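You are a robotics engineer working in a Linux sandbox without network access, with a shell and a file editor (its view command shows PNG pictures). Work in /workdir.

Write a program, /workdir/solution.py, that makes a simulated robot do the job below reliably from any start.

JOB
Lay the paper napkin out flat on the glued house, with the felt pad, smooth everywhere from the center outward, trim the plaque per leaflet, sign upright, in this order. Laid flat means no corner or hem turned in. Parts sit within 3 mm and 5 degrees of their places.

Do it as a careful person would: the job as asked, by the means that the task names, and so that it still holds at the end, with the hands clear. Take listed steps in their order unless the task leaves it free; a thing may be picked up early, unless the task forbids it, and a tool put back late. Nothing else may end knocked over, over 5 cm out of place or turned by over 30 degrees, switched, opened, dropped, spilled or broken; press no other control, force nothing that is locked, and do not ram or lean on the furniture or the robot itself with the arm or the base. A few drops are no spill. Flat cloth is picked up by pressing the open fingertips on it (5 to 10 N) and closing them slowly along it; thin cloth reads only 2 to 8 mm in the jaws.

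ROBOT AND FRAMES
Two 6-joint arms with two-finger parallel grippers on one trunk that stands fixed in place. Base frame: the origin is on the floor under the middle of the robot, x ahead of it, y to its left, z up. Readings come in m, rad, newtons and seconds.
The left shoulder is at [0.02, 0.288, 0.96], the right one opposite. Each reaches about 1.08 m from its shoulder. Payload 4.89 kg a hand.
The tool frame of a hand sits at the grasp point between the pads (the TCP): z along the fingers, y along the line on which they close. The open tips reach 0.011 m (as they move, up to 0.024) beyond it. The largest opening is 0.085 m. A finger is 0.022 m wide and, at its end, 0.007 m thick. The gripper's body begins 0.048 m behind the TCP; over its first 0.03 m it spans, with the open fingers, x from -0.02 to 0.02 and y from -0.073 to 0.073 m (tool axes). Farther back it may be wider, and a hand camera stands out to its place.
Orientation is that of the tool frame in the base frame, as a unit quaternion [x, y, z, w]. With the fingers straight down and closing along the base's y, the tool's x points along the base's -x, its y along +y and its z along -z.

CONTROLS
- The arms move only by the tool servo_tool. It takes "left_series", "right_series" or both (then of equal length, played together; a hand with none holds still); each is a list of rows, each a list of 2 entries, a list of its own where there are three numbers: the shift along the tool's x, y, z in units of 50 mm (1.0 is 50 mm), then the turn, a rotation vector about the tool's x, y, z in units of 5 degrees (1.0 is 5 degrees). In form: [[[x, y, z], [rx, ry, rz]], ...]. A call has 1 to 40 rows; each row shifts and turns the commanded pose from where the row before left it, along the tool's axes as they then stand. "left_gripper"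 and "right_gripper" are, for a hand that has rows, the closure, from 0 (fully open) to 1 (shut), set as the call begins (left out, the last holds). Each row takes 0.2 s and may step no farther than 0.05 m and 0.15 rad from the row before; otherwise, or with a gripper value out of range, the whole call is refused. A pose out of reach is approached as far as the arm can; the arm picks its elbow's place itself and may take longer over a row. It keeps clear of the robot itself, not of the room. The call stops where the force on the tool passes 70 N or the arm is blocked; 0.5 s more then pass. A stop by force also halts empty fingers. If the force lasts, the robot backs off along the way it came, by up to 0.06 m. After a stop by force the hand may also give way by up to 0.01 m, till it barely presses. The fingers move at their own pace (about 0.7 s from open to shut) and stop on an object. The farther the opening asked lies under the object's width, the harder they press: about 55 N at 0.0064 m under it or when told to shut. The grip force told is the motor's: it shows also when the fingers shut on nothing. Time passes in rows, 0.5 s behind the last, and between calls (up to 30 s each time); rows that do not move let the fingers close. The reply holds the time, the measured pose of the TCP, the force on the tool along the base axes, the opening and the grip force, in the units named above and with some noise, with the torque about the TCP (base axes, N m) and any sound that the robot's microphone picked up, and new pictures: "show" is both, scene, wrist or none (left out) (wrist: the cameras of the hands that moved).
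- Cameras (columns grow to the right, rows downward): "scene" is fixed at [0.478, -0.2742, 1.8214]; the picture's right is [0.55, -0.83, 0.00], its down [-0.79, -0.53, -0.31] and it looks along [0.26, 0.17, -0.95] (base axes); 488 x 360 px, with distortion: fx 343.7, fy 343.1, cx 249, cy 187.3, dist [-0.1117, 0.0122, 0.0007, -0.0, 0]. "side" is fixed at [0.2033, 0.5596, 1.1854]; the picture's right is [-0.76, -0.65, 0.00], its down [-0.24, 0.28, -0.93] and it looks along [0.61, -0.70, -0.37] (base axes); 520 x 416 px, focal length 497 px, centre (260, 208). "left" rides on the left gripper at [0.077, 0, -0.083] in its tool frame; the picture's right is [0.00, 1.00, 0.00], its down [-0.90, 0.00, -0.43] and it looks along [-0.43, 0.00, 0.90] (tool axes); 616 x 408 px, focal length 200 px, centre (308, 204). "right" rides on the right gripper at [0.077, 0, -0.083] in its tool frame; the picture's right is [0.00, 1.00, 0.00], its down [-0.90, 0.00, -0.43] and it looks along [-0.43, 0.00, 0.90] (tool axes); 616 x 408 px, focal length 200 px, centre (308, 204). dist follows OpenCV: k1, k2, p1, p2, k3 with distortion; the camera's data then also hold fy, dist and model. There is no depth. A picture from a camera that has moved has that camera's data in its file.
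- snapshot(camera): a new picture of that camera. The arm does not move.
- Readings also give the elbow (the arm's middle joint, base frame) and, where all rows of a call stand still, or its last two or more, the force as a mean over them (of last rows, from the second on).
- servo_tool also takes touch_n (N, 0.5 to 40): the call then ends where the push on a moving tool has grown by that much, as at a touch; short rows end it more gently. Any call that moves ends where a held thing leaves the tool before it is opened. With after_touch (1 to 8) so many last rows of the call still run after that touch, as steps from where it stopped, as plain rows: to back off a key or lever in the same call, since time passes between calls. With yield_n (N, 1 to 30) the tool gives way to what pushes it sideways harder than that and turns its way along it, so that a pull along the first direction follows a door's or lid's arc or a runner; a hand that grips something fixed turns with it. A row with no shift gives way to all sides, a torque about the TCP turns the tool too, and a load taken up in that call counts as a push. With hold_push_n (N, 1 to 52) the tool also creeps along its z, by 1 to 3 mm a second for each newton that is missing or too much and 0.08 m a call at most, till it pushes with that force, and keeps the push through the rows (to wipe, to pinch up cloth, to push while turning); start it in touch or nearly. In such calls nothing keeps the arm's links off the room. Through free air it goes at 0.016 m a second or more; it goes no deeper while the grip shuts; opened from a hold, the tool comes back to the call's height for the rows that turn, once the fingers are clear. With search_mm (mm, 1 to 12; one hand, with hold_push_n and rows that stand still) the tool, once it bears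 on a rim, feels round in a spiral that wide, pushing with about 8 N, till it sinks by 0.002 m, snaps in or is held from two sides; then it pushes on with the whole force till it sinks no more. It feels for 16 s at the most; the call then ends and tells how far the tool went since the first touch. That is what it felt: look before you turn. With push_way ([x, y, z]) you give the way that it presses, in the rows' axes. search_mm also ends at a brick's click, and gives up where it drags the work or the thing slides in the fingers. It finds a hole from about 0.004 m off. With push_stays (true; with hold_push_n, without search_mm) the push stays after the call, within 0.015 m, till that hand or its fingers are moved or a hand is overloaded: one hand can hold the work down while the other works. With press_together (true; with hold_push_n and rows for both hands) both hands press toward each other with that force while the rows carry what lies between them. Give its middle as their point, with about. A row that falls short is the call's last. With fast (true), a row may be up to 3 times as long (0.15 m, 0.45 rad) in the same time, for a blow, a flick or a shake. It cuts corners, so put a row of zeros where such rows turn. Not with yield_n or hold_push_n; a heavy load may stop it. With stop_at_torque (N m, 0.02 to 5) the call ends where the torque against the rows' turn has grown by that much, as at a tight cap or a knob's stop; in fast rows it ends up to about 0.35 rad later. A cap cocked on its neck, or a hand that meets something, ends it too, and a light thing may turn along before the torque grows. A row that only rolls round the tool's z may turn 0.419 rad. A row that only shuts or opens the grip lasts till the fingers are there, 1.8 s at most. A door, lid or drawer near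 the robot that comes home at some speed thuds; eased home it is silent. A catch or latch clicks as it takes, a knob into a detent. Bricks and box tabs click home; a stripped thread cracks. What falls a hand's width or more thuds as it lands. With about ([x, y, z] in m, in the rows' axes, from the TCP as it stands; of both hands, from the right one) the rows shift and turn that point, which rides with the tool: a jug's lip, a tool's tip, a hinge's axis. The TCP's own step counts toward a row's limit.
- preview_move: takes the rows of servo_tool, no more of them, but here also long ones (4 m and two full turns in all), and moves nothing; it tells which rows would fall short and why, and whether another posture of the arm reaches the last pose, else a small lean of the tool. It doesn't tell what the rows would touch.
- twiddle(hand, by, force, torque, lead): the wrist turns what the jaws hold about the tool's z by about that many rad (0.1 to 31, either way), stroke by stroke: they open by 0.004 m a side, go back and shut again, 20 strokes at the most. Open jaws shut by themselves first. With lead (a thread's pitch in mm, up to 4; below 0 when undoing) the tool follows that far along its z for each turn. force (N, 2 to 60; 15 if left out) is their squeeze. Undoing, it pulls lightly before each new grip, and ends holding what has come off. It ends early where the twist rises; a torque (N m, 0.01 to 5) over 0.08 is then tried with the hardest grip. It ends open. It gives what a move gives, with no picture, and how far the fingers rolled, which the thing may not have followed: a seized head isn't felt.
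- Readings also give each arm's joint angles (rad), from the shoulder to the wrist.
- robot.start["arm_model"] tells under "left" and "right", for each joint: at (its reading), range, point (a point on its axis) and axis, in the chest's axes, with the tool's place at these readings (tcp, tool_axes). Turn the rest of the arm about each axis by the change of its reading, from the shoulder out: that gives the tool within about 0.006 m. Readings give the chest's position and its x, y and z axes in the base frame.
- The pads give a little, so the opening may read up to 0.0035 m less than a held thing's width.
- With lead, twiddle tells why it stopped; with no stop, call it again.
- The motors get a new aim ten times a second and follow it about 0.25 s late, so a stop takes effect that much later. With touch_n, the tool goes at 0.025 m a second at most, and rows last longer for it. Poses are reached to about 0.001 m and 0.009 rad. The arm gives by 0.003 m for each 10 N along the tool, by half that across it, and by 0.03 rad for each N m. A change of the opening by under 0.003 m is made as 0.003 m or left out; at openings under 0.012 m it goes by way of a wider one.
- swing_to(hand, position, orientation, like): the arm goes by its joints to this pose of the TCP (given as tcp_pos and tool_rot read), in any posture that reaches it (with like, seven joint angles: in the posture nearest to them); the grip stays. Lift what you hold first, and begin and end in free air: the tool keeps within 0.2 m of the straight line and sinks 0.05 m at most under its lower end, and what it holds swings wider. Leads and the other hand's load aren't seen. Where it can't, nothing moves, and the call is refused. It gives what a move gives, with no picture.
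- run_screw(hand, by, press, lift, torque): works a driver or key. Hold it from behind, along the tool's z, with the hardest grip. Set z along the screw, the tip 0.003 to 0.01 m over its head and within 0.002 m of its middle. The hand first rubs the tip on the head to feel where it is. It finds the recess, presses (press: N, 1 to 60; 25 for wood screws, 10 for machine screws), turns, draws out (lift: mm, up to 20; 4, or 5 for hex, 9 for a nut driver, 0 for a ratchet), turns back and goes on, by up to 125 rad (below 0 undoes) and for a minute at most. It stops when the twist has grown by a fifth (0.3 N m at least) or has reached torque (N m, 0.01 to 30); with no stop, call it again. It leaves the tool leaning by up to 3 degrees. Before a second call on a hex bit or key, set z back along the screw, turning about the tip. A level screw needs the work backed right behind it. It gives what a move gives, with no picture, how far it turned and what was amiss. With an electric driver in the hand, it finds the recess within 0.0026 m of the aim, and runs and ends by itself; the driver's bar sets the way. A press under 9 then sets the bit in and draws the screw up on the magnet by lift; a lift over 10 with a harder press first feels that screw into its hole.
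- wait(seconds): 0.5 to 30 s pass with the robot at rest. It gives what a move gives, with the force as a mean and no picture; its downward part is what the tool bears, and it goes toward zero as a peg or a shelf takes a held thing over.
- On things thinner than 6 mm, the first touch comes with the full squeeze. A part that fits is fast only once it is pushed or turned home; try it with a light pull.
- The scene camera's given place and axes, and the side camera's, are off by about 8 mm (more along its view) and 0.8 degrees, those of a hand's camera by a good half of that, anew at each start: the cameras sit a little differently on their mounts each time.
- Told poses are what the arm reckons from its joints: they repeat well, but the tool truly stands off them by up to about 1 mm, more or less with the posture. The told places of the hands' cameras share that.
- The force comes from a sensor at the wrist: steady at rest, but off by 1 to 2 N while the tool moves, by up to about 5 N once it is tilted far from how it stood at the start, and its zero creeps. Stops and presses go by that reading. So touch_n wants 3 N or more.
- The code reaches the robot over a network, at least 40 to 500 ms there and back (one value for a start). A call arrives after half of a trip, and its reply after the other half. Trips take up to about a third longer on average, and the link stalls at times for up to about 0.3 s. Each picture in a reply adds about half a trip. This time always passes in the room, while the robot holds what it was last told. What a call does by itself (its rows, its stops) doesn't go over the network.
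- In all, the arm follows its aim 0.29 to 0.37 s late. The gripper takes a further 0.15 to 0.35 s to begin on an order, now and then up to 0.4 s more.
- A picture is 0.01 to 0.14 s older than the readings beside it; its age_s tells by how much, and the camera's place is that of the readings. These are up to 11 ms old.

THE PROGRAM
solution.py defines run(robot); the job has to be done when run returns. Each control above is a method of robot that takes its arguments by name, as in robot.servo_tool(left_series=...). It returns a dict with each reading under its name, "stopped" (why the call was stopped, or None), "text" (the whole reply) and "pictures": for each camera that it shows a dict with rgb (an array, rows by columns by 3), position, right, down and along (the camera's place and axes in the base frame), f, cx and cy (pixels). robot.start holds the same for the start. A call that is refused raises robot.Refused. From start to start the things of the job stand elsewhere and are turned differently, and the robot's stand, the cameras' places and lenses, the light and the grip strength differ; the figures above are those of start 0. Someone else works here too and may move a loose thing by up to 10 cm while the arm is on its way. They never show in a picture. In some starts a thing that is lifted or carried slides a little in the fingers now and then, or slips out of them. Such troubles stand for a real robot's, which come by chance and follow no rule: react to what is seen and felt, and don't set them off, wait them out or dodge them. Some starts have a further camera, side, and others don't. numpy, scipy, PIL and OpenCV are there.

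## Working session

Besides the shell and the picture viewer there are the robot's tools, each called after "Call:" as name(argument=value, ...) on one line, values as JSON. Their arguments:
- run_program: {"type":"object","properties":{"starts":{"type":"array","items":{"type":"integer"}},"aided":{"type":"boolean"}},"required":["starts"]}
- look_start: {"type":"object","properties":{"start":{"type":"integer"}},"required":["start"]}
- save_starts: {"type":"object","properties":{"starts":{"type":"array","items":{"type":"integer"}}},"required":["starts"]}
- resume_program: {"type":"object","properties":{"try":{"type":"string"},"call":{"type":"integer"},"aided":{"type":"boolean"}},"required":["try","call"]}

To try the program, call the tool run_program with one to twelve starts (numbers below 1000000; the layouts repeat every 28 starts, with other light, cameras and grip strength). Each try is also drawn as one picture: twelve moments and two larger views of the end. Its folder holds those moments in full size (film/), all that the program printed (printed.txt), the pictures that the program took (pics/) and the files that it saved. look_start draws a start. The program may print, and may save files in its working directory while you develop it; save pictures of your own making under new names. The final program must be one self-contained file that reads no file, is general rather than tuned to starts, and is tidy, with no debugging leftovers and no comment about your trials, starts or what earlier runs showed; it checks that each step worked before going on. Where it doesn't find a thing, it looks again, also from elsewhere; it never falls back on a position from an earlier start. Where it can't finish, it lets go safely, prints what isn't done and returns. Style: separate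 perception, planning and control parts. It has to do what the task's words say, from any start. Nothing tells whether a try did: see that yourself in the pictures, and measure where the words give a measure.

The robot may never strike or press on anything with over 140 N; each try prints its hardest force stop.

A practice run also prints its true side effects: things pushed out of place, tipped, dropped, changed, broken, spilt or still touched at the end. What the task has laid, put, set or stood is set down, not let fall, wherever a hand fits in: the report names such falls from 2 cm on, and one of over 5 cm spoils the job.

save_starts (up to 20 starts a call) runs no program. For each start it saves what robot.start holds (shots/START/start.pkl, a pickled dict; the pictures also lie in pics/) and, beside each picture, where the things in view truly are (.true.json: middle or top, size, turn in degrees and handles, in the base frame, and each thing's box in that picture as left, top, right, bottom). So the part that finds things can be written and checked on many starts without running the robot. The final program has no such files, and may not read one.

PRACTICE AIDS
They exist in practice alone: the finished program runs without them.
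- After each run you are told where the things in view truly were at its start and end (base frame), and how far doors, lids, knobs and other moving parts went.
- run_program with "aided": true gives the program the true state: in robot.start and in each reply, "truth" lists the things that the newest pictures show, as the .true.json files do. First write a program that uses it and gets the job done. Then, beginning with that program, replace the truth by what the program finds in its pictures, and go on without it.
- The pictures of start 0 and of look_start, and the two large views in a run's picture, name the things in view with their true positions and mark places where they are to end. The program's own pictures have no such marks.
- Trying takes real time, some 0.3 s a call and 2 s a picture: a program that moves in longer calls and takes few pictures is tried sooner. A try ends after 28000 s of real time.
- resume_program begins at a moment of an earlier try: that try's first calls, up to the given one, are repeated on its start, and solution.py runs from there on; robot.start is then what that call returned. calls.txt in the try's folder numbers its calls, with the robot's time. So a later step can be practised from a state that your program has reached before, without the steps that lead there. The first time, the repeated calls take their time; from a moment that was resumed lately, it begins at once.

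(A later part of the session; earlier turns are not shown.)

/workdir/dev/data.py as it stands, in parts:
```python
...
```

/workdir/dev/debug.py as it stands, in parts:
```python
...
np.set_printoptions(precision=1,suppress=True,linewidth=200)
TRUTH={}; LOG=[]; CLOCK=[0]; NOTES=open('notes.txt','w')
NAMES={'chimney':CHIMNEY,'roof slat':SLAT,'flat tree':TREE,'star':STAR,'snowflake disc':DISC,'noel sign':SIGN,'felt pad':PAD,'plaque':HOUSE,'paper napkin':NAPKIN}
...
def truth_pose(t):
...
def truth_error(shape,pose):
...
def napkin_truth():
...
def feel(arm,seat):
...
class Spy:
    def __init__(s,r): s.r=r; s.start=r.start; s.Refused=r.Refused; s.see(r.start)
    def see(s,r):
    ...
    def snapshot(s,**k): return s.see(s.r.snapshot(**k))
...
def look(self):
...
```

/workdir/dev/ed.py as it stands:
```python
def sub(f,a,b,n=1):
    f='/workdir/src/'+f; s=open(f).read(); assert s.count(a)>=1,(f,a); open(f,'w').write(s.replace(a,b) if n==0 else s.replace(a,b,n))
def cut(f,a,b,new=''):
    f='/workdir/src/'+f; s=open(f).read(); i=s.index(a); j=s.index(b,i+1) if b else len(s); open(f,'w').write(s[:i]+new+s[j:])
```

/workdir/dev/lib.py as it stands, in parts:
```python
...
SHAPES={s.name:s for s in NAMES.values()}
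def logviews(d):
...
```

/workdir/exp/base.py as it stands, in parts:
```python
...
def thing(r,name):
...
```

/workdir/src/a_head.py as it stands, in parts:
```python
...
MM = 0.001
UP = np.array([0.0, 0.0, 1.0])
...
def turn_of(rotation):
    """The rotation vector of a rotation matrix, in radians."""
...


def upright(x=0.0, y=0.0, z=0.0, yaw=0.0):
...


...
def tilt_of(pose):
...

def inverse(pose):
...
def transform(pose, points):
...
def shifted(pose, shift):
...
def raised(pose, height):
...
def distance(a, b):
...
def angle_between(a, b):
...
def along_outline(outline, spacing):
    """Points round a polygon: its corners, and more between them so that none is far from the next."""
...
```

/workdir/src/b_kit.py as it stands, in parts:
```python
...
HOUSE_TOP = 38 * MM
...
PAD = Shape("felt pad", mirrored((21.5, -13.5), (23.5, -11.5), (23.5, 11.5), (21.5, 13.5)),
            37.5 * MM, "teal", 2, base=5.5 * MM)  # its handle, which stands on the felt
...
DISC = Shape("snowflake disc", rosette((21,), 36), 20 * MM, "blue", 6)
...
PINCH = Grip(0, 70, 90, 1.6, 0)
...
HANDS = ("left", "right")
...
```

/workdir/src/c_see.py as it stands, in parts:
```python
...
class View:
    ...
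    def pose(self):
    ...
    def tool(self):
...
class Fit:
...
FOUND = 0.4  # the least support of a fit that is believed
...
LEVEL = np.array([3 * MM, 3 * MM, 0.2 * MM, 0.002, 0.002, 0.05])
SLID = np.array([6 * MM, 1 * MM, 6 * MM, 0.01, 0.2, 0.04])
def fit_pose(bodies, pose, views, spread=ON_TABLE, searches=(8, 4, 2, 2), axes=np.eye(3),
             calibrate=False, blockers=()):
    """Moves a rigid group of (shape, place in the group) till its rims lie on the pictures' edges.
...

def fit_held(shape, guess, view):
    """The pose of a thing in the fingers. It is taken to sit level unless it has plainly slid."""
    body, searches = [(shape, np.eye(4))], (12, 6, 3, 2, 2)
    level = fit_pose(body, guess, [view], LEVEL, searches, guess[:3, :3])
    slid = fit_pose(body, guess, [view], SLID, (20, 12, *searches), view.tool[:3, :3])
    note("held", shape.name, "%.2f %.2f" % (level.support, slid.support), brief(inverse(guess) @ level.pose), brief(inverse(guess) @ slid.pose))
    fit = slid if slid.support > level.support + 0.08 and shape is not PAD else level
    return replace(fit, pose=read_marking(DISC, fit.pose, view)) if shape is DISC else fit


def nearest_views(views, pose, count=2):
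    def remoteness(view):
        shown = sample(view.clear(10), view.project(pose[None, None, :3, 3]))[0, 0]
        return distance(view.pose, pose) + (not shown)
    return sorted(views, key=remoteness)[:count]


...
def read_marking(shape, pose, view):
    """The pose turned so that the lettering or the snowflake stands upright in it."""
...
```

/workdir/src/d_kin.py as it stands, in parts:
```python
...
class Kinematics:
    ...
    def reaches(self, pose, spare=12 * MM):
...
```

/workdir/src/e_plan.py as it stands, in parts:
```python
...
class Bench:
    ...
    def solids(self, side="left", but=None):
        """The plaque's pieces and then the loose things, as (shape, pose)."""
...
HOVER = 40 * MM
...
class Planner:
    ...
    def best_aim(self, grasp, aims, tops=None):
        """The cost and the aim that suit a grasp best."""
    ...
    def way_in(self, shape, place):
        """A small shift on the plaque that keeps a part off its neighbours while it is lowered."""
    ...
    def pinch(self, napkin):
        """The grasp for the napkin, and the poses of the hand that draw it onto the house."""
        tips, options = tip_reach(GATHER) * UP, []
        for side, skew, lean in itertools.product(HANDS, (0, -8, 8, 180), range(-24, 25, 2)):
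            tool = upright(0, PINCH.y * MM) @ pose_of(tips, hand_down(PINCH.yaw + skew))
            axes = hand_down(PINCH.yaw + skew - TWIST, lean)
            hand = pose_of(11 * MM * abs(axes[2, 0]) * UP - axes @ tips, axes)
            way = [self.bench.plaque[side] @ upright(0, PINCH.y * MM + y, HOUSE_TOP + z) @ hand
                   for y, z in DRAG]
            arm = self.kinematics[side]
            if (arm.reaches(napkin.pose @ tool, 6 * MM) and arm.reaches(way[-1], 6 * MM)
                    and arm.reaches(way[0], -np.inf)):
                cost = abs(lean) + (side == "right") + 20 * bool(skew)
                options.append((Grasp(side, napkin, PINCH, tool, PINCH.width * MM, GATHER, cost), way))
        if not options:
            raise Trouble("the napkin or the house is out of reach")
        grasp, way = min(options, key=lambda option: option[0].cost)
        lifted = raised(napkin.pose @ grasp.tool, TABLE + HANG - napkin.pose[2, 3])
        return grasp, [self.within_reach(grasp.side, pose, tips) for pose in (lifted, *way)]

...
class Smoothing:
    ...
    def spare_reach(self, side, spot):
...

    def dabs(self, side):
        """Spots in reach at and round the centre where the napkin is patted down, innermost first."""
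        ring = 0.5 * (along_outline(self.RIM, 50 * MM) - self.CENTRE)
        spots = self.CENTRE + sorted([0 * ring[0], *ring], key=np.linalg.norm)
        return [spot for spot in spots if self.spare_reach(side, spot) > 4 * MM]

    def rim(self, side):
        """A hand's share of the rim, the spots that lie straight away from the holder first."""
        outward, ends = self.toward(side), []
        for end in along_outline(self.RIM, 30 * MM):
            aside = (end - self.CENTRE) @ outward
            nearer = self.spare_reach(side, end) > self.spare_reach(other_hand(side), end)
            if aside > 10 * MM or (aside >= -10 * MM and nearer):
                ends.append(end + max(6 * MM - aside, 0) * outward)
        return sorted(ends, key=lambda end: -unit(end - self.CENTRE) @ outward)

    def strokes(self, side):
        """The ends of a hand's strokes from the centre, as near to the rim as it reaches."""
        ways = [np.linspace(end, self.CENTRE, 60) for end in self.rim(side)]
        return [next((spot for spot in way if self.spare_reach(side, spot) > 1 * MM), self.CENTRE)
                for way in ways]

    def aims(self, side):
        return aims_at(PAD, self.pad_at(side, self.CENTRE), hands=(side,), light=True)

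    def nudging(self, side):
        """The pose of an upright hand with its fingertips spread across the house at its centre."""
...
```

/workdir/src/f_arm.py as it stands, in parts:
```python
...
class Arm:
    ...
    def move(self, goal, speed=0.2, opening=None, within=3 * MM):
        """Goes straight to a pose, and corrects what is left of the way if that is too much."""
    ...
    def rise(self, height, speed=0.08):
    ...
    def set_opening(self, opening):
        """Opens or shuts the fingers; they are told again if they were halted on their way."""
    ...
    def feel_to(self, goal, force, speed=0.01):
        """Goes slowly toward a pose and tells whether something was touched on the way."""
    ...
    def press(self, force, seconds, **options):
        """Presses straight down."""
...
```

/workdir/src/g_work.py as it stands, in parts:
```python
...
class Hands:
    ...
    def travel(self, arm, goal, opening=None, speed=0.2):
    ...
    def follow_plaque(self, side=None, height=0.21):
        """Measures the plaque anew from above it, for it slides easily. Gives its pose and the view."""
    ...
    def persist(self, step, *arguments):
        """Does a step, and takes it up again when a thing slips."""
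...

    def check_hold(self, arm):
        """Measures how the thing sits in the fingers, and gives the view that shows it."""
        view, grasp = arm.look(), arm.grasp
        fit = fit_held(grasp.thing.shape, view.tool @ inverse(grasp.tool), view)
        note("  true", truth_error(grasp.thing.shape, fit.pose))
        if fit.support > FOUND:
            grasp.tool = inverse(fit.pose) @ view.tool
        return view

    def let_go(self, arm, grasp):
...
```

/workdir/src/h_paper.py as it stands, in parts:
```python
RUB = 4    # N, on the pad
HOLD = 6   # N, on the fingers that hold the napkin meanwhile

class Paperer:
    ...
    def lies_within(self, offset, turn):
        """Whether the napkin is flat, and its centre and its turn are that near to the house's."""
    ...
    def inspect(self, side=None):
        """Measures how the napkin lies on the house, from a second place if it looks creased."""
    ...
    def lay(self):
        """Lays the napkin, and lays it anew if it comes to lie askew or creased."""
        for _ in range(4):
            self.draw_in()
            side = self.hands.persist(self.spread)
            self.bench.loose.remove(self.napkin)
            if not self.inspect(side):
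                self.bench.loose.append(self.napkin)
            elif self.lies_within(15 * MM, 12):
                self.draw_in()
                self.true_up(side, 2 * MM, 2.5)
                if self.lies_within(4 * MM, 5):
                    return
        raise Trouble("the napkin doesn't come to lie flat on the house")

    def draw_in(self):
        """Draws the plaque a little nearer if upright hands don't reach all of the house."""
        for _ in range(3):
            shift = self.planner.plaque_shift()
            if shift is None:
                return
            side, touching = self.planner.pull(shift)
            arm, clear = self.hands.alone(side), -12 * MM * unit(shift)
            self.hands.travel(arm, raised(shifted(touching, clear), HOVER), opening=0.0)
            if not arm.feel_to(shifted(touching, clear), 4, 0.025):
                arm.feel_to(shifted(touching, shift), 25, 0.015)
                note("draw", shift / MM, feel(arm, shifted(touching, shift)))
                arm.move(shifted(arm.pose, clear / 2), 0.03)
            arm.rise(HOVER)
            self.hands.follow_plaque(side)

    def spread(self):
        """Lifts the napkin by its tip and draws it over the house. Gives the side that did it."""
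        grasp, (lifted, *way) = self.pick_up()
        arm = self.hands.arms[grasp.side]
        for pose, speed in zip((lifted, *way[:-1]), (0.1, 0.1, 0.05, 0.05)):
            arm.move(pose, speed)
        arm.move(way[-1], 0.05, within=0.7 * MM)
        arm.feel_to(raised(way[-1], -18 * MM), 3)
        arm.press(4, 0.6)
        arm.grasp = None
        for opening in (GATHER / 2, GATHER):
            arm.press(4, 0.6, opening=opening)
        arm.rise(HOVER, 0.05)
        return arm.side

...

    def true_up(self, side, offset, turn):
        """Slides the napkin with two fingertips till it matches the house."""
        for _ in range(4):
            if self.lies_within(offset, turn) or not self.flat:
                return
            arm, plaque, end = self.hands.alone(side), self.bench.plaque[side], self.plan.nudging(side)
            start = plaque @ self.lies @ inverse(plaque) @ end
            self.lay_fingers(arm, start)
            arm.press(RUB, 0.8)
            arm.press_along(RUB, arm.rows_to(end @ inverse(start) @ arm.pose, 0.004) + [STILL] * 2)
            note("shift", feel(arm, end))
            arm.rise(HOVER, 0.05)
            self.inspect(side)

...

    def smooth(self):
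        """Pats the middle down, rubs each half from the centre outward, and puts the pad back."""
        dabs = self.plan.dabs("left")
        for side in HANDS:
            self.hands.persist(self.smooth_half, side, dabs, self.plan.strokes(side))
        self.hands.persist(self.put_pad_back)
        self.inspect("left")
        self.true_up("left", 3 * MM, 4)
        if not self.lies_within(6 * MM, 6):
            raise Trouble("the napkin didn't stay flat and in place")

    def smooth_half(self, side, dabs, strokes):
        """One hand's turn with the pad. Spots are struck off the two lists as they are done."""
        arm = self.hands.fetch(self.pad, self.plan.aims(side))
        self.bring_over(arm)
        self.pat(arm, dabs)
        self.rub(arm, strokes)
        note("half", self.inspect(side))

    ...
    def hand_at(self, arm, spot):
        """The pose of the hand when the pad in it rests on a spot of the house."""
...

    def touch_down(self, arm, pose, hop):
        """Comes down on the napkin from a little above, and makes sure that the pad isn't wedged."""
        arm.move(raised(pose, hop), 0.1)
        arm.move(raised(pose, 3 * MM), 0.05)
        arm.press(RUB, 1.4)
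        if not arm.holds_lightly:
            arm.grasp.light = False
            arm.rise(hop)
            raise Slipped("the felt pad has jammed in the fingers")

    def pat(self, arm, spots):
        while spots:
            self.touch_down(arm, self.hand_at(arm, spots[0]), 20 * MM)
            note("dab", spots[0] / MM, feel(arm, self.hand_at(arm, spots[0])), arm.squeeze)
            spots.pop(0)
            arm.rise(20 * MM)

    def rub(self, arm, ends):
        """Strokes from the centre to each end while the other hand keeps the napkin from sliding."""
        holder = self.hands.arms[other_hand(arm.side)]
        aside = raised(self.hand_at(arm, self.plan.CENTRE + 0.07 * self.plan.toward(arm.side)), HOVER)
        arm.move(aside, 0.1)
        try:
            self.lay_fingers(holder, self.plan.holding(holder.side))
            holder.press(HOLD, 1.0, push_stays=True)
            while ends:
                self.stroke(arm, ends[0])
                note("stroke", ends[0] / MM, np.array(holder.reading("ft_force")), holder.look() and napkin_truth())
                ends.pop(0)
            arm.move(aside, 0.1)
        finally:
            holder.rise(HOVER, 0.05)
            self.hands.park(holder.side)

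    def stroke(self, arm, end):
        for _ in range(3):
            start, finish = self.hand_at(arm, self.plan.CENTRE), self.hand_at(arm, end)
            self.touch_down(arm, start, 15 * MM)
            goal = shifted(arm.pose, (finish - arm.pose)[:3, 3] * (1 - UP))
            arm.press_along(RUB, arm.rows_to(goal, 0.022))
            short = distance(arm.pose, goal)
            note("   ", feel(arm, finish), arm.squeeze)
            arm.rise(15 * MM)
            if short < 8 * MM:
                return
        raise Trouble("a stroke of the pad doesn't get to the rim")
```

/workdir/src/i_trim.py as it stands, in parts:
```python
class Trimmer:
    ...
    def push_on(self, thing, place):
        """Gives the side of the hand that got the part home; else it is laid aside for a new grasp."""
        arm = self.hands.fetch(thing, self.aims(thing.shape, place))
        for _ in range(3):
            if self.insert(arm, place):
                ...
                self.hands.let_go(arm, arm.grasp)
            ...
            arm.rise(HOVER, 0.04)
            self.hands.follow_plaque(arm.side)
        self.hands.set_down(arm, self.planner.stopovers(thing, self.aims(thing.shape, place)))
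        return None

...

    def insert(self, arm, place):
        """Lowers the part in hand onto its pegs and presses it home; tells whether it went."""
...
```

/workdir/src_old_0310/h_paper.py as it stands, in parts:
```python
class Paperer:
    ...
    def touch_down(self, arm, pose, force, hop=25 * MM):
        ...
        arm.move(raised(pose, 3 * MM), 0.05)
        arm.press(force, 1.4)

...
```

```bash
cd /workdir; cat > dev/t14.py <<'E'
exec(open('/workdir/dev/lib.py').read())
def note(*a): pass
def brief(d): return '(%.1f %.1f %.1f | %.1f %.1f %.1f)'%(*d[:3,3]*1e3,*np.degrees(turn_of(d)))
np.set_printoptions(precision=1,suppress=True)
for run in sys.argv[1:]:
  V=logviews(run)
  for k,v in enumerate(V):
    if not v.held or v.held[0] in('napkin','felt pad'): continue
    sh=SHAPES[v.held[0]]; g=v.tool@inverse(v.held[1])
    T=[t for t in v.truth if NAMES.get(t['name']) is sh]
    if not T: continue
    t=min(T,key=lambda t:np.linalg.norm(t['centre']-g[:3,3]))
    off=np.append((sh.outline.max(0)+sh.outline.min(0))/2,sh.height/2)
    others=[(sh,truth_pose(o)) for o in T if o is not t]
    def e(p): return '%s t%.0f'%((transform(p,off)-t['centre'])*1e3,tilt_of(p))
    body=[(sh,np.eye(4))]; t0=time.time()
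    lv=fit_pose(body,g,[v],LEVEL,(12,6,3,2,2),g[:3,:3],blockers=others)
    S=[fit_pose(body,shifted(g,-d*MM*UP+x*MM*v.tool[:3,0]),[v],SLID,(6,3,2,2),v.tool[:3,:3],blockers=others) for d in (0,4,8) for x in (-5,0,5)]
    b=max(S,key=lambda f:f.support)
    print(k+1,sh.name[:6],'tilt',t['tilt'],'guess',e(g),'| lv %.2f'%lv.support,e(lv.pose),'| sl %.2f'%b.support,e(b.pose),'%.1fs'%(time.time()-t0))
E
python3 dev/t14.py 065_start10 048_start3
```

```text
62 chimne tilt 0 guess [ 2.2  1.1 -0.9] t0 | lv 0.97 [ 2.6  0.1 -0.9] t0 | sl 0.98 [ 4.4  0.2 -3. ] t1 0.1s
63 chimne tilt 0 guess [ 0.6 -0.5 -0.5] t0 | lv 0.93 [ 0.4 -0.3 -0.6] t0 | sl 0.95 [-0.6 -0.2 -1.5] t1 0.1s
68 roof s tilt 2 guess [ 1.  -2.2 -0.1] t0 | lv 0.86 [ 2.2 -0.8 -0.2] t0 | sl 0.88 [ 2.3 -0.5 -2.2] t1 0.1s
69 roof s tilt 3 guess [ 1.2 -1.5  1.8] t0 | lv 0.78 [ 1.4 -1.2  1.8] t0 | sl 0.88 [ 1.8 -0.9 -1.3] t3 0.1s
74 roof s tilt 0 guess [ 2.1 -0.9 -0.3] t0 | lv 0.84 [ 2.  -0.6 -0.3] t0 | sl 0.87 [ 2.7 -0.1 -2.6] t1 0.1s
75 roof s tilt 1 guess [ 2.  -0.7  4.2] t0 | lv 0.58 [-2.3  4.   4.1] t0 | sl 0.65 [1.5 0.1 1.5] t2 0.1s
76 roof s tilt 6 guess [-0.5  0.1  3.7] t2 | lv 0.91 [ 1.2 -0.3  3.7] t2 | sl 0.97 [ 2.9 -0.1 -1. ] t6 0.1s
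77 roof s tilt 4 guess [0.3 1.3 3.5] t0 | lv 0.55 [0.  1.7 3.5] t0 | sl 0.58 [-6.3  8.3  7.4] t4 0.1s
78 roof s tilt 5 guess [-1.4 -0.5  3.4] t2 | lv 0.91 [ 0.6 -0.9  3.4] t2 | sl 0.96 [ 2.4 -0.7 -1.5] t6 0.1s
79 roof s tilt 3 guess [-0.2  1.2  6.3] t0 | lv 0.54 [-3.7  5.1  6.4] t0 | sl 0.59 [-0.4  1.5  4.8] t2 0.1s
20 chimne tilt 0 guess [ 0.5 -0.6 -0. ] t0 | lv 0.95 [ 0.3  0.3 -0.1] t0 | sl 0.97 [ 0.4  1.  -0.9] t0 0.1s
21 chimne tilt 1 guess [ 1.6  0.4 -0.4] t0 | lv 0.81 [ 1.5  0.5 -0.4] t1 | sl 0.85 [ 2.2  0.3 -1.5] t2 0.1s
26 roof s tilt 0 guess [ 0.1 -5.   0.2] t0 | lv 0.85 [ 0.9 -1.5  0.2] t0 | sl 0.89 [-0.4  0.3 -2.6] t1 0.1s
27 roof s tilt 1 guess [ 1.3 -1.6 -0.5] t0 | lv 0.63 [ 1.3 -1.7 -0.6] t0 | sl 0.70 [ 3.4  0.2 -4.5] t2 0.1s
32 roof s tilt 2 guess [ 2.  -1.6 -0.4] t0 | lv 0.84 [ 1.  -3.1 -0.4] t0 | sl 0.88 [ 1.6 -2.5 -3. ] t1 0.1s
33 roof s tilt 2 guess [ 1.6 -1.3 -0.7] t0 | lv 0.92 [ 1.6 -1.1 -0.7] t0 | sl 0.94 [ 1.1 -1.2 -2.9] t0 0.1s
34 roof s tilt 10 guess [ 0.3 -0.2 -3.6] t0 | lv 0.58 [ 2.  -0.8 -3.6] t0 | sl 0.96 [ 0.9 -1.1 -2.7] t9 0.1s
39 tree tilt 0 guess [ 2.9 -2.8 -0.6] t0 | lv 0.77 [ 1.4 -1.9 -0.7] t0 | sl 0.78 [ 1.4 -2.5 -1.7] t1 0.1s
40 tree tilt 0 guess [ 0.8 -2.   0.3] t0 | lv 0.82 [ 0.8 -2.1  0.2] t0 | sl 0.87 [ 1.3 -2.1 -0.6] t1 0.1s
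45 tree tilt 0 guess [-1.7 -2.1 -0.4] t0 | lv 0.52 [ 1.3 -1.8 -0.4] t0 | sl 0.53 [ 1.7 -1.3 -1.5] t0 0.1s
46 tree tilt 0 guess [ 1.  -2.2 -0.3] t0 | lv 0.85 [ 1.  -2.2 -0.4] t0 | sl 0.88 [ 1.5 -2.2 -1.2] t1 0.1s
51 snowfl tilt 0 guess [1.7 2.1 0.5] t0 | lv 1.00 [1.1 0.6 0.4] t0 | sl 1.00 [ 0.5 -0.2 -2. ] t1 0.1s
52 snowfl tilt 0 guess [0.8 0.3 0.1] t0 | lv 0.92 [ 0.7  0.4 -0. ] t0 | sl 0.96 [ 0.6  0.4 -1.1] t7 0.1s
57 star tilt 0 guess [ 4.9 -0.4  0. ] t0 | lv 0.61 [ 2.9  0.1 -0. ] t0 | sl 0.68 [ 3.  -1.6 -1.4] t2 0.1s
58 star tilt 0 guess [-1.5 -1.2 -0.3] t0 | lv 0.78 [-1.5 -1.3 -0.3] t0 | sl 0.83 [-0.  -0.3 -1.7] t1 0.1s
63 sign tilt 0 guess [ 0.7  0.  -0.1] t0 | lv 0.97 [ 0.9 -1.7 -0.1] t0 | sl 0.98 [ 1.4 -1.6 -0.9] t0 0.1s
64 sign tilt 0 guess [ 0.5 -1.2 -0.4] t0 | lv 0.60 [ 0.6 -1.1 -0.4] t0 | sl 0.61 [ 0.2 -1.7  1.4] t2 0.1s
```

```bash
cd /workdir; cut -c1-260 runs/062_start5/notes.txt; echo; cut -c1-260 runs/063_start5/notes.txt; cat dev/x_grip.py | tail -25; grep -h "dab " runs/064*/notes.txt runs/065*/notes.txt | awk '{print $NF}' | tr '\n' ' '
```

```text
  41 p0 (5.1, 'p3', 26.9, 3) z-0.1/2 z-0.5/2 F3.1 | 4:z-0.6/2 4:z-0.3/2 4:z-0.4/2 5:z-0.5/1 5:z-0.5/2 6:z-3.4/8 6:z-3.4/21
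  54 p1 (5.1, 'pos', 26.9, 3) z0.0/2 z-0.6/33 F2.6 |
  63 p2 STOP stopped in row 5 (left hand): the held thing left the tool; the commanded pose is now the measured one
 107 p2 (5.1, 'p4', 26.9, 3) z-0.2/3 z-0.5/3 F3.9 | 4:z-0.3/4 4:z-0.4/4 4:z-0.4/4 5:z-0.3/4 5:z-0.3/4 6:z-0.4/4 6:z-0.3/4 7:z-0.4/4 8:z-0.5/4
 124 p3 (5.1, 'p3', 26.7, 3) z0.4/4 z0.3/3 F1.4 | 4:z0.2/33
 133 p4 STOP stopped in row 5 (left hand): the held thing left the tool; the commanded pose is now the measured one
 179 p4 (5.1, 'p3', 26.9, 1) z-0.1/3 z-0.3/3 F3.4 | 4:z-0.4/3 4:z-0.5/3 4:z-0.4/3 5:z-0.5/3 5:z-0.6/2 6:z-0.7/3 6:z-0.7/3 7:z-0.4/3 8:z-0.6/3
 234 p5 (5.1, 'pos', 26.9, 1) z0.1/3 z-0.4/3 F4.1 | 4:z-0.5/4 4:z-0.3/3 4:z-0.3/4 5:z-0.4/3 5:z-0.7/3 6:z-0.4/3 6:z-0.6/3 7:z-0.7/4 8:z-0.9/3
 247 p6 (5.1, 'p4', 26.7, 1) z0.2/3 z-0.1/33 F2.8 |
 258 p7 (5.1, 'p3', 26.5, 3) z-0.2/34 z-0.2/34 F4.0 |
 295 p8 (5.1, 'pos', 26.7, 3) z-0.4/3 z-0.5/3 F4.7 | 4:z-0.3/3 4:z-0.4/3 4:z-0.3/3 5:z-0.5/3 5:z-0.5/4 6:z-0.3/33
 308 p9 (5.1, 'p3', 26.9, 3) z0.0/3 z-0.6/25 F2.4 |

  41 p1 (5.1, 'p3', 27.1, 3) -0.1/1.7/28.0 -0.5/1.7/28.0 F3.1 | up10 4:-0.4/1.9/28.0 4:-0.4/1.8/28.0 4:-0.5/1.4/28.0 5:-0.7/1.9/28.0 5:-0.6/2.1/28.0 6:-0.7/1.8/28.0 7:-0.5/2.1/28.0
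  84 p3 (5.1, 'p3', 27.3, 3) -0.3/2.7/28.0 -0.3/2.4/28.0 F2.5 | up11 4:-0.5/3.1/28.0 4:-0.4/3.1/28.0 4:-0.3/3.4/28.0 5:-0.5/2.4/28.0 5:-0.4/2.5/28.0 6:-0.5/2.8/28.0 7:-0.4/3.1/28.0
 126 p5 (5.1, 'p3', 27.5, 3) 0.0/0.3/28.0 -0.4/0.7/28.0 F3.4 | up10 4:-0.4/0.2/28.0 4:-0.4/0.6/28.0 4:-0.5/0.4/28.0 5:-0.6/0.4/28.0 5:-0.6/0.8/28.0 6:-0.8/0.7/28.0 7:-0.7/0.8/28.0
 171 p7 (5.1, 'p3', 27.7, 3) -0.4/0.4/28.0 -0.6/0.2/28.0 F2.6 | up0 4:-0.6/0.5/28.0 4:-0.6/1.2/28.0 4:-0.5/1.0/28.0 5:-0.3/0.7/28.0 5:-0.6/0.7/28.0 6:-0.6/0.4/28.0 7:-0.9/0.6/28.0
 214 p9 (5.1, 'p3', 27.9, 3) -0.1/0.1/28.0 -0.4/0.7/28.0 F3.4 | up0 4:-0.7/0.3/28.0 4:-0.8/0.4/28.0 4:-0.5/0.4/28.0 5:-0.5/0.0/28.0 5:-0.7/0.4/28.0 6:-0.6/0.5/28.0 7:-0.8/0.5/28.0
 260 p11 (5.1, 'p3', 27.1, 1) 0.3/2.3/28.0 -0.2/2.3/28.0 F3.2 | up11 4:-0.5/2.7/28.0 4:-0.3/2.3/28.0 4:-0.4/2.3/28.0 5:-0.6/2.5/28.0 5:-0.6/2.5/28.0 6:-0.7/2.7/28.0 7:-0.5/3.0/28.0
 305 p13 (5.1, 'p3', 27.3, 1) 0.0/0.1/28.0 -0.4/0.4/28.0 F2.0 | up11 4:-0.5/0.9/28.0 4:-0.3/0.7/28.0 4:-0.7/0.3/28.0 5:-0.5/0.4/28.0 5:-0.5/0.6/28.0 6:-0.7/0.3/28.0 7:-0.7/1.0/28.0
 348 p15 (5.1, 'p3', 27.5, 1) 0.1/0.1/28.0 -0.5/0.3/28.0 F3.7 | up0 4:-0.6/0.2/28.0 4:-0.3/0.1/28.0 4:-0.5/1.0/28.0 5:-0.7/0.5/28.0 5:-0.7/0.3/28.0 6:-0.6/0.5/28.0 7:-1.0/1.1/28.3
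 390 p17 (5.1, 'p3', 27.7, 1) 0.7/0.1/28.0 -0.7/0.1/28.0 F3.6 | up0 4:-0.7/0.1/28.0 4:-0.8/0.1/28.3 4:-0.6/0.0/28.0 5:-0.7/0.2/28.0 5:-0.5/0.4/28.0 6:-0.8/0.6/28.0 7:-0.7/0.4/28.0
 436 p19 (5.1, 'p3', 27.9, 1) -0.2/0.1/28.0 -0.6/0.7/28.0 F2.4 | up0 4:-0.7/0.5/28.0 4:-0.5/0.3/28.0 4:-0.7/0.4/28.0 5:-0.7/0.6/28.0 5:-0.5/0.4/28.0 6:-0.7/0.2/28.0 7:-0.8/1.1/28.3
VAR={3:[(0,4.8,0),(0,4.8,26),(16,4.8,0),(16,4.8,26),(-16,4.8,0),(24,4.8,0),(0,6,0),(0,7.5,0)],
     5:[(16,4.8,0),(16,4.8,26),(8,4.8,0),(-24,4.8,0),(0,6.5,0),(16,6.5,0),(0,10,0),(0,10,26)]}
def corners(): return np.array([t for t in TRUTH['now'] if t['name']=='paper napkin'][0]['own_corners'])*1e3
def grip_try(robot,grips):
    link=Link(robot); L=Arm(link,'left'); T=true_of('felt pad'); home=corners().mean(0)[:2]
    tool=take_pad(L,T,0,4.8,0); at=lambda xy,h=0: upright(*(xy+[15,0])*MM,TABLE+.5*MM+h*MM)@tool
    L.move(at(home,60),.12)
    for lean,tips,g in grips:
        L.look(); c=corners().mean(0)[:2]; L.move(at(c,4),.05); L.feel_to(at(c,0.3),3); L.set_opening(.040); L.look()
        P=true_of('felt pad'); P=P if P[0,0]>0 else P@upright(yaw=180); P[2,3]=TABLE+.5*MM
        axes=hand_down(0,lean); low=axes@[11*MM*np.sign(lean),0,tip_reach(28*MM)]; G=P@pose_of(np.array([0,0,tips*MM])-low,axes)
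        L.move(raised(G,.004),.03); L.move(G,.01,within=.4*MM); L.set_opening(g*MM)
        tool=inverse(P)@L.pose; out=['dz%.1f w%.1f'%((L.pose-G)[2,3]*1e3,L.opening*1e3)]; L.rise(.02); L.look(); n=corners(); out.append('re%s'%(n.mean(0)[:2]-c)); c=n
        for k in range(4):
            goal=at(c.mean(0)[:2]); L.move(raised(goal,.012),.05); L.move(raised(goal,.003),.05); L.press(4,1.4); z=(L.pose-goal)[2,3]*1e3; f=L.reading('finger_force'); L.rise(.02); L.look(); n=corners()
            d=(n-c).mean(0)[:2]; out.append('z%.1f %s'%(z,d)); c=n
            if np.linalg.norm(d)>4: break
        note((lean,tips,g),'f%.0f'%f,' | '.join(out),'top%.0f'%(c[:,2].max()-740))
        if c[:,2].max()>752 or np.linalg.norm(c.mean(0)[:2]-home)>35: return
def run(robot):
    k=which(robot); grip_try(robot,VAR[k])
3.6 3.4 3.3 3.3 2.8 3.2 3.2 3.3 3.6 2.9 3.3 2.6 2.4 2.7 2.4 1.8 2.3 1.7 1.9 2.6 2.0 2.3 1.8 2.0 1.9 1.7 1.9 2.1 2.1 2.7 2.1 1.6 2.0 3.5 2.5 3.0 3.3 3.1 3.1 3.2 3.6 3.1 3.2 2.7 2.6 3.1 3.0 3.0 2.7 3.2 2.6 3.0 
```

```bash
cd /workdir; cp -r src src_old_0700; cat > /tmp/e.py <<'E'
exec(open('/workdir/dev/ed.py').read())
# --- smoothing plan
cut('e_plan.py','    def dabs(self, side):','    def rim(self, side):','''    def dabs(self, side):
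        """A hand's spots in rings round the centre that pat the napkin down, the innermost first.

        The left hand goes first and takes all that it reaches.
        """
        ends = along_outline(self.RIM, 50 * MM) - self.CENTRE
        spots = self.CENTRE + sorted([0 * ends[0], *0.5 * ends, *0.92 * ends], key=np.linalg.norm)
        return [self.in_reach(side, spot) for spot in spots
                if (side == "left") == (self.spare_reach("left", spot) > min(1 * MM, self.spare_reach("right", spot)))]

''')
cut('e_plan.py','    def strokes(self, side):','    def aims(self, side):','''    def strokes(self, side):
        """The ends of a hand's strokes from the centre."""
        return [self.in_reach(side, end) for end in self.rim(side)]

    def in_reach(self, side, spot):
        """The spot, or the first on the way from it to the centre that a hand reaches."""
        way = np.linspace(spot, self.CENTRE, 60)
        return next((spot for spot in way if self.spare_reach(side, spot) > 1 * MM), self.CENTRE)

''')
sub('e_plan.py','upright(0, PINCH.y * MM + y, HOUSE_TOP + z) @ hand','upright(2 * MM, (PINCH.y - 2) * MM + y, HOUSE_TOP + z) @ hand')
# --- paper
sub('h_paper.py','RUB = 4    # N, on the pad\n','PAT = 5.5  # N, on the pad as it pats\nRUB = 4    # N, on the pad as it strokes\n')
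sub('h_paper.py','''                self.true_up(side, 2 * MM, 2.5)
                if self.lies_within(4 * MM, 5):''','''                self.true_up(side)
                if self.lies_within(8 * MM, 8):''')
sub('h_paper.py','''    def true_up(self, side, offset, turn):
        """Slides the napkin with two fingertips till it matches the house."""
        for _ in range(4):
            if self.lies_within(offset, turn) or not self.flat:''','''    def true_up(self, side):
        """Slides the napkin with two fingertips if it is plainly off the house."""
        for _ in range(3):
            if self.lies_within(6 * MM, 6) or not self.flat:''')
cut('h_paper.py','    def smooth(self):','    def smooth_half(','''    def smooth(self):
        """Pats the napkin down, rubs each half from the centre outward, and puts the pad back."""
        for side in HANDS:
            self.hands.persist(self.smooth_half, side, self.plan.dabs(side), self.plan.strokes(side))
        self.hands.persist(self.put_pad_back)
        self.inspect("left")
        if not self.lies_within(10 * MM, 10):
            print("The napkin doesn't look quite flat and in place after smoothing.")

''')
sub('h_paper.py','def touch_down(self, arm, pose, hop):','def touch_down(self, arm, pose, hop, force):')
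sub('h_paper.py','        arm.press(RUB, 1.4)','        arm.press(force, 1.4)')
sub('h_paper.py','self.hand_at(arm, spots[0]), 20 * MM)','self.hand_at(arm, spots[0]), 20 * MM, PAT)')
sub('h_paper.py','self.touch_down(arm, start, 15 * MM)','self.touch_down(arm, start, 15 * MM, RUB)')
sub('h_paper.py','''feel(arm, self.hand_at(arm, spots[0])), arm.squeeze)''','''feel(arm, self.hand_at(arm, spots[0])), arm.squeeze, peek(len(spots) % 5 == 1))''')
sub('h_paper.py','holder.look() and napkin_truth())','peek(len(ends) % 2))')
sub('h_paper.py','''        note("half", self.inspect(side))''','''        note("half", peek(1))''')
# --- held parts
cut('c_see.py','def fit_held(','def nearest_views(','''def fit_held(shape, guess, view, alike):
    """The pose of a thing in the fingers. It is taken to sit level unless it has plainly slid.

    `alike` are the (shape, pose) of things behind it that have its colour.
    """
    fit_from = partial(fit_pose, [(shape, np.eye(4))], views=[view], blockers=alike)
    level = fit_from(guess, spread=LEVEL, searches=(12, 6, 3, 2, 2), axes=guess[:3, :3])
    starts = [shifted(guess, (along * view.tool[:3, 0] - down * UP) * MM)
              for along in (-6, 0, 6) for down in (0, 4, 8)]
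    slid = max((fit_from(start, spread=SLID, searches=(8, 4, 2, 2), axes=view.tool[:3, :3])
                for start in starts), key=lambda fit: fit.support)
    note("held", shape.name, "%.2f %.2f" % (level.support, slid.support), brief(inverse(guess) @ level.pose), brief(inverse(guess) @ slid.pose))
    if distance(level.pose, guess) > 3 * MM and level.support < 0.6:
        level = Fit(guess, 0.0, 0)
    has_slid = shape is not PAD and slid.support > max(level.support + 0.05, 0.7) and (
        slid.support > level.support + 0.12 or angle_between(slid.pose, guess) > 4)
    fit = slid if has_slid else level
    return replace(fit, pose=read_marking(DISC, fit.pose, view)) if shape is DISC else fit


''')
sub('g_work.py','''    def check_hold(self, arm):
        """Measures how the thing sits in the fingers, and gives the view that shows it."""
        view, grasp = arm.look(), arm.grasp
        fit = fit_held(grasp.thing.shape, view.tool @ inverse(grasp.tool), view)
        note("  true", truth_error(grasp.thing.shape, fit.pose))
        if fit.support > FOUND:
            grasp.tool = inverse(fit.pose) @ view.tool
        return view
''','''    def check_hold(self, arm, view=None):
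        """Measures how the thing sits in the fingers, from a new view unless one is given."""
        view, grasp = view or arm.look(), arm.grasp
        alike = [(shape, pose) for shape, pose in self.bench.solids(arm.side, but=grasp.thing)
                 if shape is grasp.thing.shape]
        fit = fit_held(grasp.thing.shape, view.tool @ inverse(grasp.tool), view, alike)
        note("  true", truth_error(grasp.thing.shape, fit.pose))
        if fit.support > FOUND:
            grasp.tool = inverse(fit.pose) @ view.tool
''')
sub('g_work.py','''        arm.grasp = None
        arm.set_opening(grasp.opening)
        arm.rise(HOVER)
''','''        arm.grasp = None
        arm.set_opening(min(grasp.opening, max(arm.opening, grasp.width) + 7 * MM))
        arm.rise(HOVER)
''')
# --- trimming
sub('i_trim.py','''            self.hands.follow_plaque(arm.side)
        self.hands.set_down''','''            self.hands.check_hold(arm, self.hands.follow_plaque(arm.side)[1])
        self.hands.set_down''')
sub('i_trim.py','for _ in range(3):\n            if self.insert','for _ in range(2):\n            if self.insert')
cut('i_trim.py','    def insert(self, arm, place):',None,'''    def approach(self, arm, place):
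        """Brings the part in hand over its place. Gives the hand's poses at the place and beside it."""
        shape = arm.grasp.thing.shape
        beside = self.planner.way_in(shape, place) @ place
        for _ in range(3):
            cost, aim = self.planner.best_aim(arm.grasp, self.aims(shape, place, arm.side))
            if cost == np.inf:
                return None
            self.hands.travel(arm, raised(self.seat(arm, beside, aim.pose), HOVER), speed=0.12)
            view, plaque = arm.look(), self.bench.plaque[arm.side]
            self.hands.check_hold(arm, view)
            fit = fit_pose(self.bench.assembly, plaque, [view], searches=(8, 4, 2, 2), blockers=arm.load)
            note("near", "%.2f" % fit.support, brief(inverse(plaque) @ fit.pose))
            if fit.support > 0.3 and distance(fit.pose, plaque) < 4 * MM:
                break
            self.hands.follow_plaque(arm.side)
        return self.seat(arm, place, aim.pose), self.seat(arm, beside, aim.pose)

    def insert(self, arm, place):
        """Lowers the part in hand onto its pegs and presses it home; tells whether it went."""
        poses = self.approach(arm, place)
        if not poses:
            return False
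        seat, beside = poses
        arm.move(raised(beside, HOVER - 4 * MM), 0.03, within=1 * MM)
        if arm.feel_to(raised(beside, 17 * MM), 4, 0.012):
            note("bump", feel(arm, seat))
            return False
        arm.move(raised(seat, 16 * MM), 0.02, within=0.5 * MM)
        arm.feel_to(seat, 4)
        note("touch", feel(arm, seat))
        for search, slack in (({}, 3 * MM), ({"search_mm": 4}, 5.5 * MM)):
            arm.press(12, 1.6, **search)
            note("press", search, feel(arm, seat))
            if arm.pose[2, 3] < seat[2, 3] + slack:
                arm.press(3, 1.0)
                return True
        return False


''')
E
python3 /tmp/e.py; cat >> dev/debug.py <<'E'
def peek(do):
    if not do: return ''
    for cam in ('scene','left','right'):
        SPY[0].snapshot(camera=cam); s=napkin_truth()
        if s: return s
    return ''
E
sed -i 's/^TRUTH={};/SPY=[0]; TRUTH={};/; s/    def __init__(s,r): s.r=r;/    def __init__(s,r): SPY[0]=s; s.r=r;/' dev/debug.py; dev/mk.sh; python3 - <<'E'
import re
s=open('/workdir/dev/t9.py').read()
print(s[-420:])
E
```

```text
built
m.dabs('left')),len(sm.strokes('left')),len(sm.strokes('right')),cut,c)
    R=sm.aims('right'); st=pl.stopovers(pad,R); c,a=pl.best_aim(g,st); out+=' put %.1f'%c; pad.pose=a.pose
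    c,g=pl.transfer(pad,R); H=[Aim(home)]; out+=' R %.1f home %.1f'%(c,pl.best_aim(g,H)[0]); c,a=pl.best_aim(g,pl.stopovers(pad,H)); out+=' via %.1f'%c
    print(k,out,all(K[h].reaches(sm.holding(h)) for h in HANDS),'%.0fs'%(time.time()-t))
```

```bash
cd /workdir; for d in runs/032_* runs/033_* runs/034_* runs/046* runs/047_* runs/048* runs/049* runs/050* runs/051* runs/052* runs/064* runs/065*; do echo "$(basename $d) $(stat -c %y $d/printed.txt | cut -c12-19) $(stat -c %y $d/solution.py | cut -c12-19) $(tail -1 $d/calls.txt | cut -c1-14)"; done; python3 dev/t9.py 2>&1 | cut -c1-190 | tail -30
```

```text
032_start1 20:07:27 20:05:01 21 37.1 s snap
032_start12 20:07:15 20:04:42 19 37.3 s snap
032_start4 20:08:47 20:04:42 39 68.6 s snap
032_start5 20:06:34 20:04:41 16 30.6 s snap
032_start6 20:07:37 20:05:00 19 35.1 s snap
032_start8 20:07:28 20:04:42 22 43.3 s snap
033_start1 20:13:51 20:10:54 27 50.8 s snap
033_start12 20:14:12 20:11:13 27 55.9 s snap
033_start29 20:13:46 20:10:53 17 48.2 s snap
033_start3 20:14:28 20:10:53 27 63.9 s snap
033_start31 20:13:03 20:10:37 17 39.2 s snap
033_start32 20:13:18 20:10:37 17 43.7 s snap
033_start33 20:14:03 20:10:37 27 59.1 s snap
033_start34 20:14:40 20:10:53 31 72.6 s snap
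033_start4 20:14:17 20:11:13 27 57.6 s snap
033_start5 20:13:50 20:11:13 27 47.8 s snap
033_start6 20:12:44 20:11:12 27 53.2 s snap
033_start8 20:13:46 20:10:38 27 57.1 s snap
034_start1 20:18:07 20:15:42 19 35.8 s snap
034_start12 20:17:26 20:15:44 19 34.5 s snap
034_start3 20:17:39 20:15:57 19 42.8 s snap
034_start4 20:17:29 20:15:55 19 35.1 s snap
034_start5 20:17:21 20:15:56 19 32.2 s snap
034_start6 20:17:39 20:15:42 19 37.8 s snap
034_start8 20:17:00 20:15:44 19 45.0 s snap
046_start0 22:51:13 22:50:11 59 99.3 s serv
046_start2 22:51:13 22:50:11 59 100.3 s ser
047_start35 22:52:03 22:52:03 59 109.6 s ser
047_start37 22:51:51 22:51:51 59 108.1 s ser
047_start38 22:52:03 22:52:02 59 92.0 s serv
047_start42 22:51:52 22:51:51 59 96.8 s serv
047_start43 22:51:52 22:51:51 59 116.4 s ser
047_start49 22:51:51 22:51:51 59 88.5 s serv
047_start59 22:52:04 22:52:03 59 100.5 s ser
047_start69 22:52:02 22:52:02 59 90.8 s serv
048_start3 23:22:52 23:22:51 258 530.9 s se
049_start5 23:55:17 23:38:55 226 365.0 s se
050_start3 00:01:02 00:01:01 390 757.1 s se
050_start5 00:01:02 00:01:01 415 673.1 s se
050_start9 00:01:02 00:01:02 443 749.5 s se
051_start1 00:40:43 00:38:55 30 49.3 s serv
051_start3 00:38:56 00:38:55 29 61.9 s snap
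051_start4 00:40:18 00:39:08 35 65.0 s serv
051_start5 00:38:56 00:38:55 30 54.9 s snap
051_start6 00:40:27 00:39:07 17 39.8 s serv
051_start8 00:38:56 00:38:56 32 65.5 s snap
052_start1 00:42:43 00:42:43 34 59.4 s snap
052_start12 00:42:29 00:42:29 29 57.5 s snap
052_start13 00:42:29 00:42:29 32 55.5 s snap
052_start3 00:42:42 00:42:42 30 65.0 s snap
052_start4 00:42:43 00:42:43 31 55.8 s snap
052_start5 00:42:42 00:42:42 30 49.5 s snap
052_start6 00:42:28 00:42:28 31 58.6 s snap
052_start8 00:42:29 00:42:29 33 65.3 s snap
064_start15 03:59:00 03:58:59 311 538.7 s sn
064_start2 03:59:00 03:58:59 315 568.4 s sn
065_start10 05:03:26 04:31:40 482 860.5 s se
065_start13 04:56:14 04:31:39 299 498.9 s se
065_start7 04:54:50 04:31:39 300 522.0 s se
0 shift -30 0 (30) r lean8 gap 7 napk pinch l 6  n19/7/8 cut0 L 0.0 put 0.0 R 0.0 home inf via 0.1 True 3s
1 pinch l 2  n21/7/8 cut0 L 0.0 put 0.0 R 0.0 home inf via 0.1 True 2s
2 shift -22 4 (22) l lean16 gap 10 napk pinch l 0  n19/9/6 cut0 L 0.0 put 0.0 R 0.0 home inf via 0.1 True 2s
3 pinch l 0  n21/8/7 cut0 L 0.0 put 0.0 R 0.0 home inf via 0.0 True 2s
4 pinch l 2  n21/7/8 cut0 L 0.0 put 0.0 R 0.0 home inf via 0.1 True 2s
5 pinch l 0  n21/8/7 cut0 L 0.0 put 0.0 R 0.0 home inf via 0.1 True 1s
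6 pinch l 0  n21/8/7 cut0 L 0.1 put 0.0 R 0.0 home inf via 0.1 True 2s
7 shift -38 20 (42) r lean0 gap 16 napk pinch l 0  n16/7/8 cut0 L 0.1 put 0.0 R 0.0 home inf via 0.1 True 2s
8 pinch l 0  n21/7/8 cut0 L 0.1 put 0.0 R 0.0 home inf via 0.1 True 2s
9 shift -14 6 (15) r lean12 gap 11 sign pinch l 0  n20/8/7 cut0 L 0.1 put 0.0 R 0.0 home inf via 0.1 True 3s
10 shift -22 8 (23) r lean12 gap 23 napk pinch l 0  n20/8/7 cut0 L 0.1 put 0.0 R 0.0 home inf via 0.1 True 3s
11 pinch l 2  n21/7/8 cut0 L 0.1 put 0.0 R 0.0 home inf via 0.1 True 2s
12 pinch l 0  n21/8/7 cut0 L 0.0 put 0.0 R 0.0 home inf via 0.0 True 2s
13 pinch l 0  n21/8/7 cut0 L 0.1 put 0.0 R 0.0 home inf via 0.1 True 2s
14 shift -24 2 (24) r lean16 gap 12 napk pinch l 6  n19/7/8 cut0 L 0.0 put 0.0 R 0.0 home inf via 0.1 True 3s
15 shift -40 12 (41) r lean12 gap 13 napk pinch l 6  n19/7/8 cut0 L 0.1 put 0.0 R 0.0 home inf via 0.1 True 3s
16 pinch l 0  n21/8/7 cut0 L 0.0 put 0.0 R 0.0 home inf via 0.0 True 2s
17 pinch l 0  n21/7/8 cut0 L 0.0 put 0.0 R 0.0 home inf via 0.1 True 2s
18 pinch l 0  n21/7/8 cut0 L 0.1 put 0.0 R 0.0 home inf via 0.1 True 2s
19 shift -6 2 (6) r lean8 gap 28 napk pinch l 2  n21/8/7 cut0 L 0.1 put 0.0 R 0.0 home inf via 0.1 True 2s
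20 pinch l 2  n21/8/7 cut0 L 0.0 put 0.0 R 0.0 home inf via 0.1 True 2s
21 pinch l 2  n20/8/7 cut0 L 0.1 put 0.0 R 0.0 home inf via 0.1 True 2s
22 pinch l 0  n21/8/7 cut0 L 0.1 put 0.0 R 0.0 home 0.1 via 0.1 True 2s
23 pinch l 0  n21/8/7 cut0 L 0.1 put 0.0 R 0.0 home inf via 0.1 True 2s
24 pinch l 0  n21/7/8 cut0 L 0.1 put 0.0 R 0.0 home inf via 0.1 True 2s
25 shift -36 14 (38) r lean12 gap 11 napk pinch l 6  n19/7/8 cut0 L 0.1 put 0.0 R 0.0 home inf via 0.1 True 3s
26 shift -8 -8 (11) l lean0 gap 17 roof pinch l 4  n20/7/8 cut0 L 0.0 put 0.0 R 0.0 home inf via 0.0 True 2s
27 pinch l 0  n21/7/8 cut0 L 0.0 put 0.0 R 0.0 home inf via 0.1 True 2s
```

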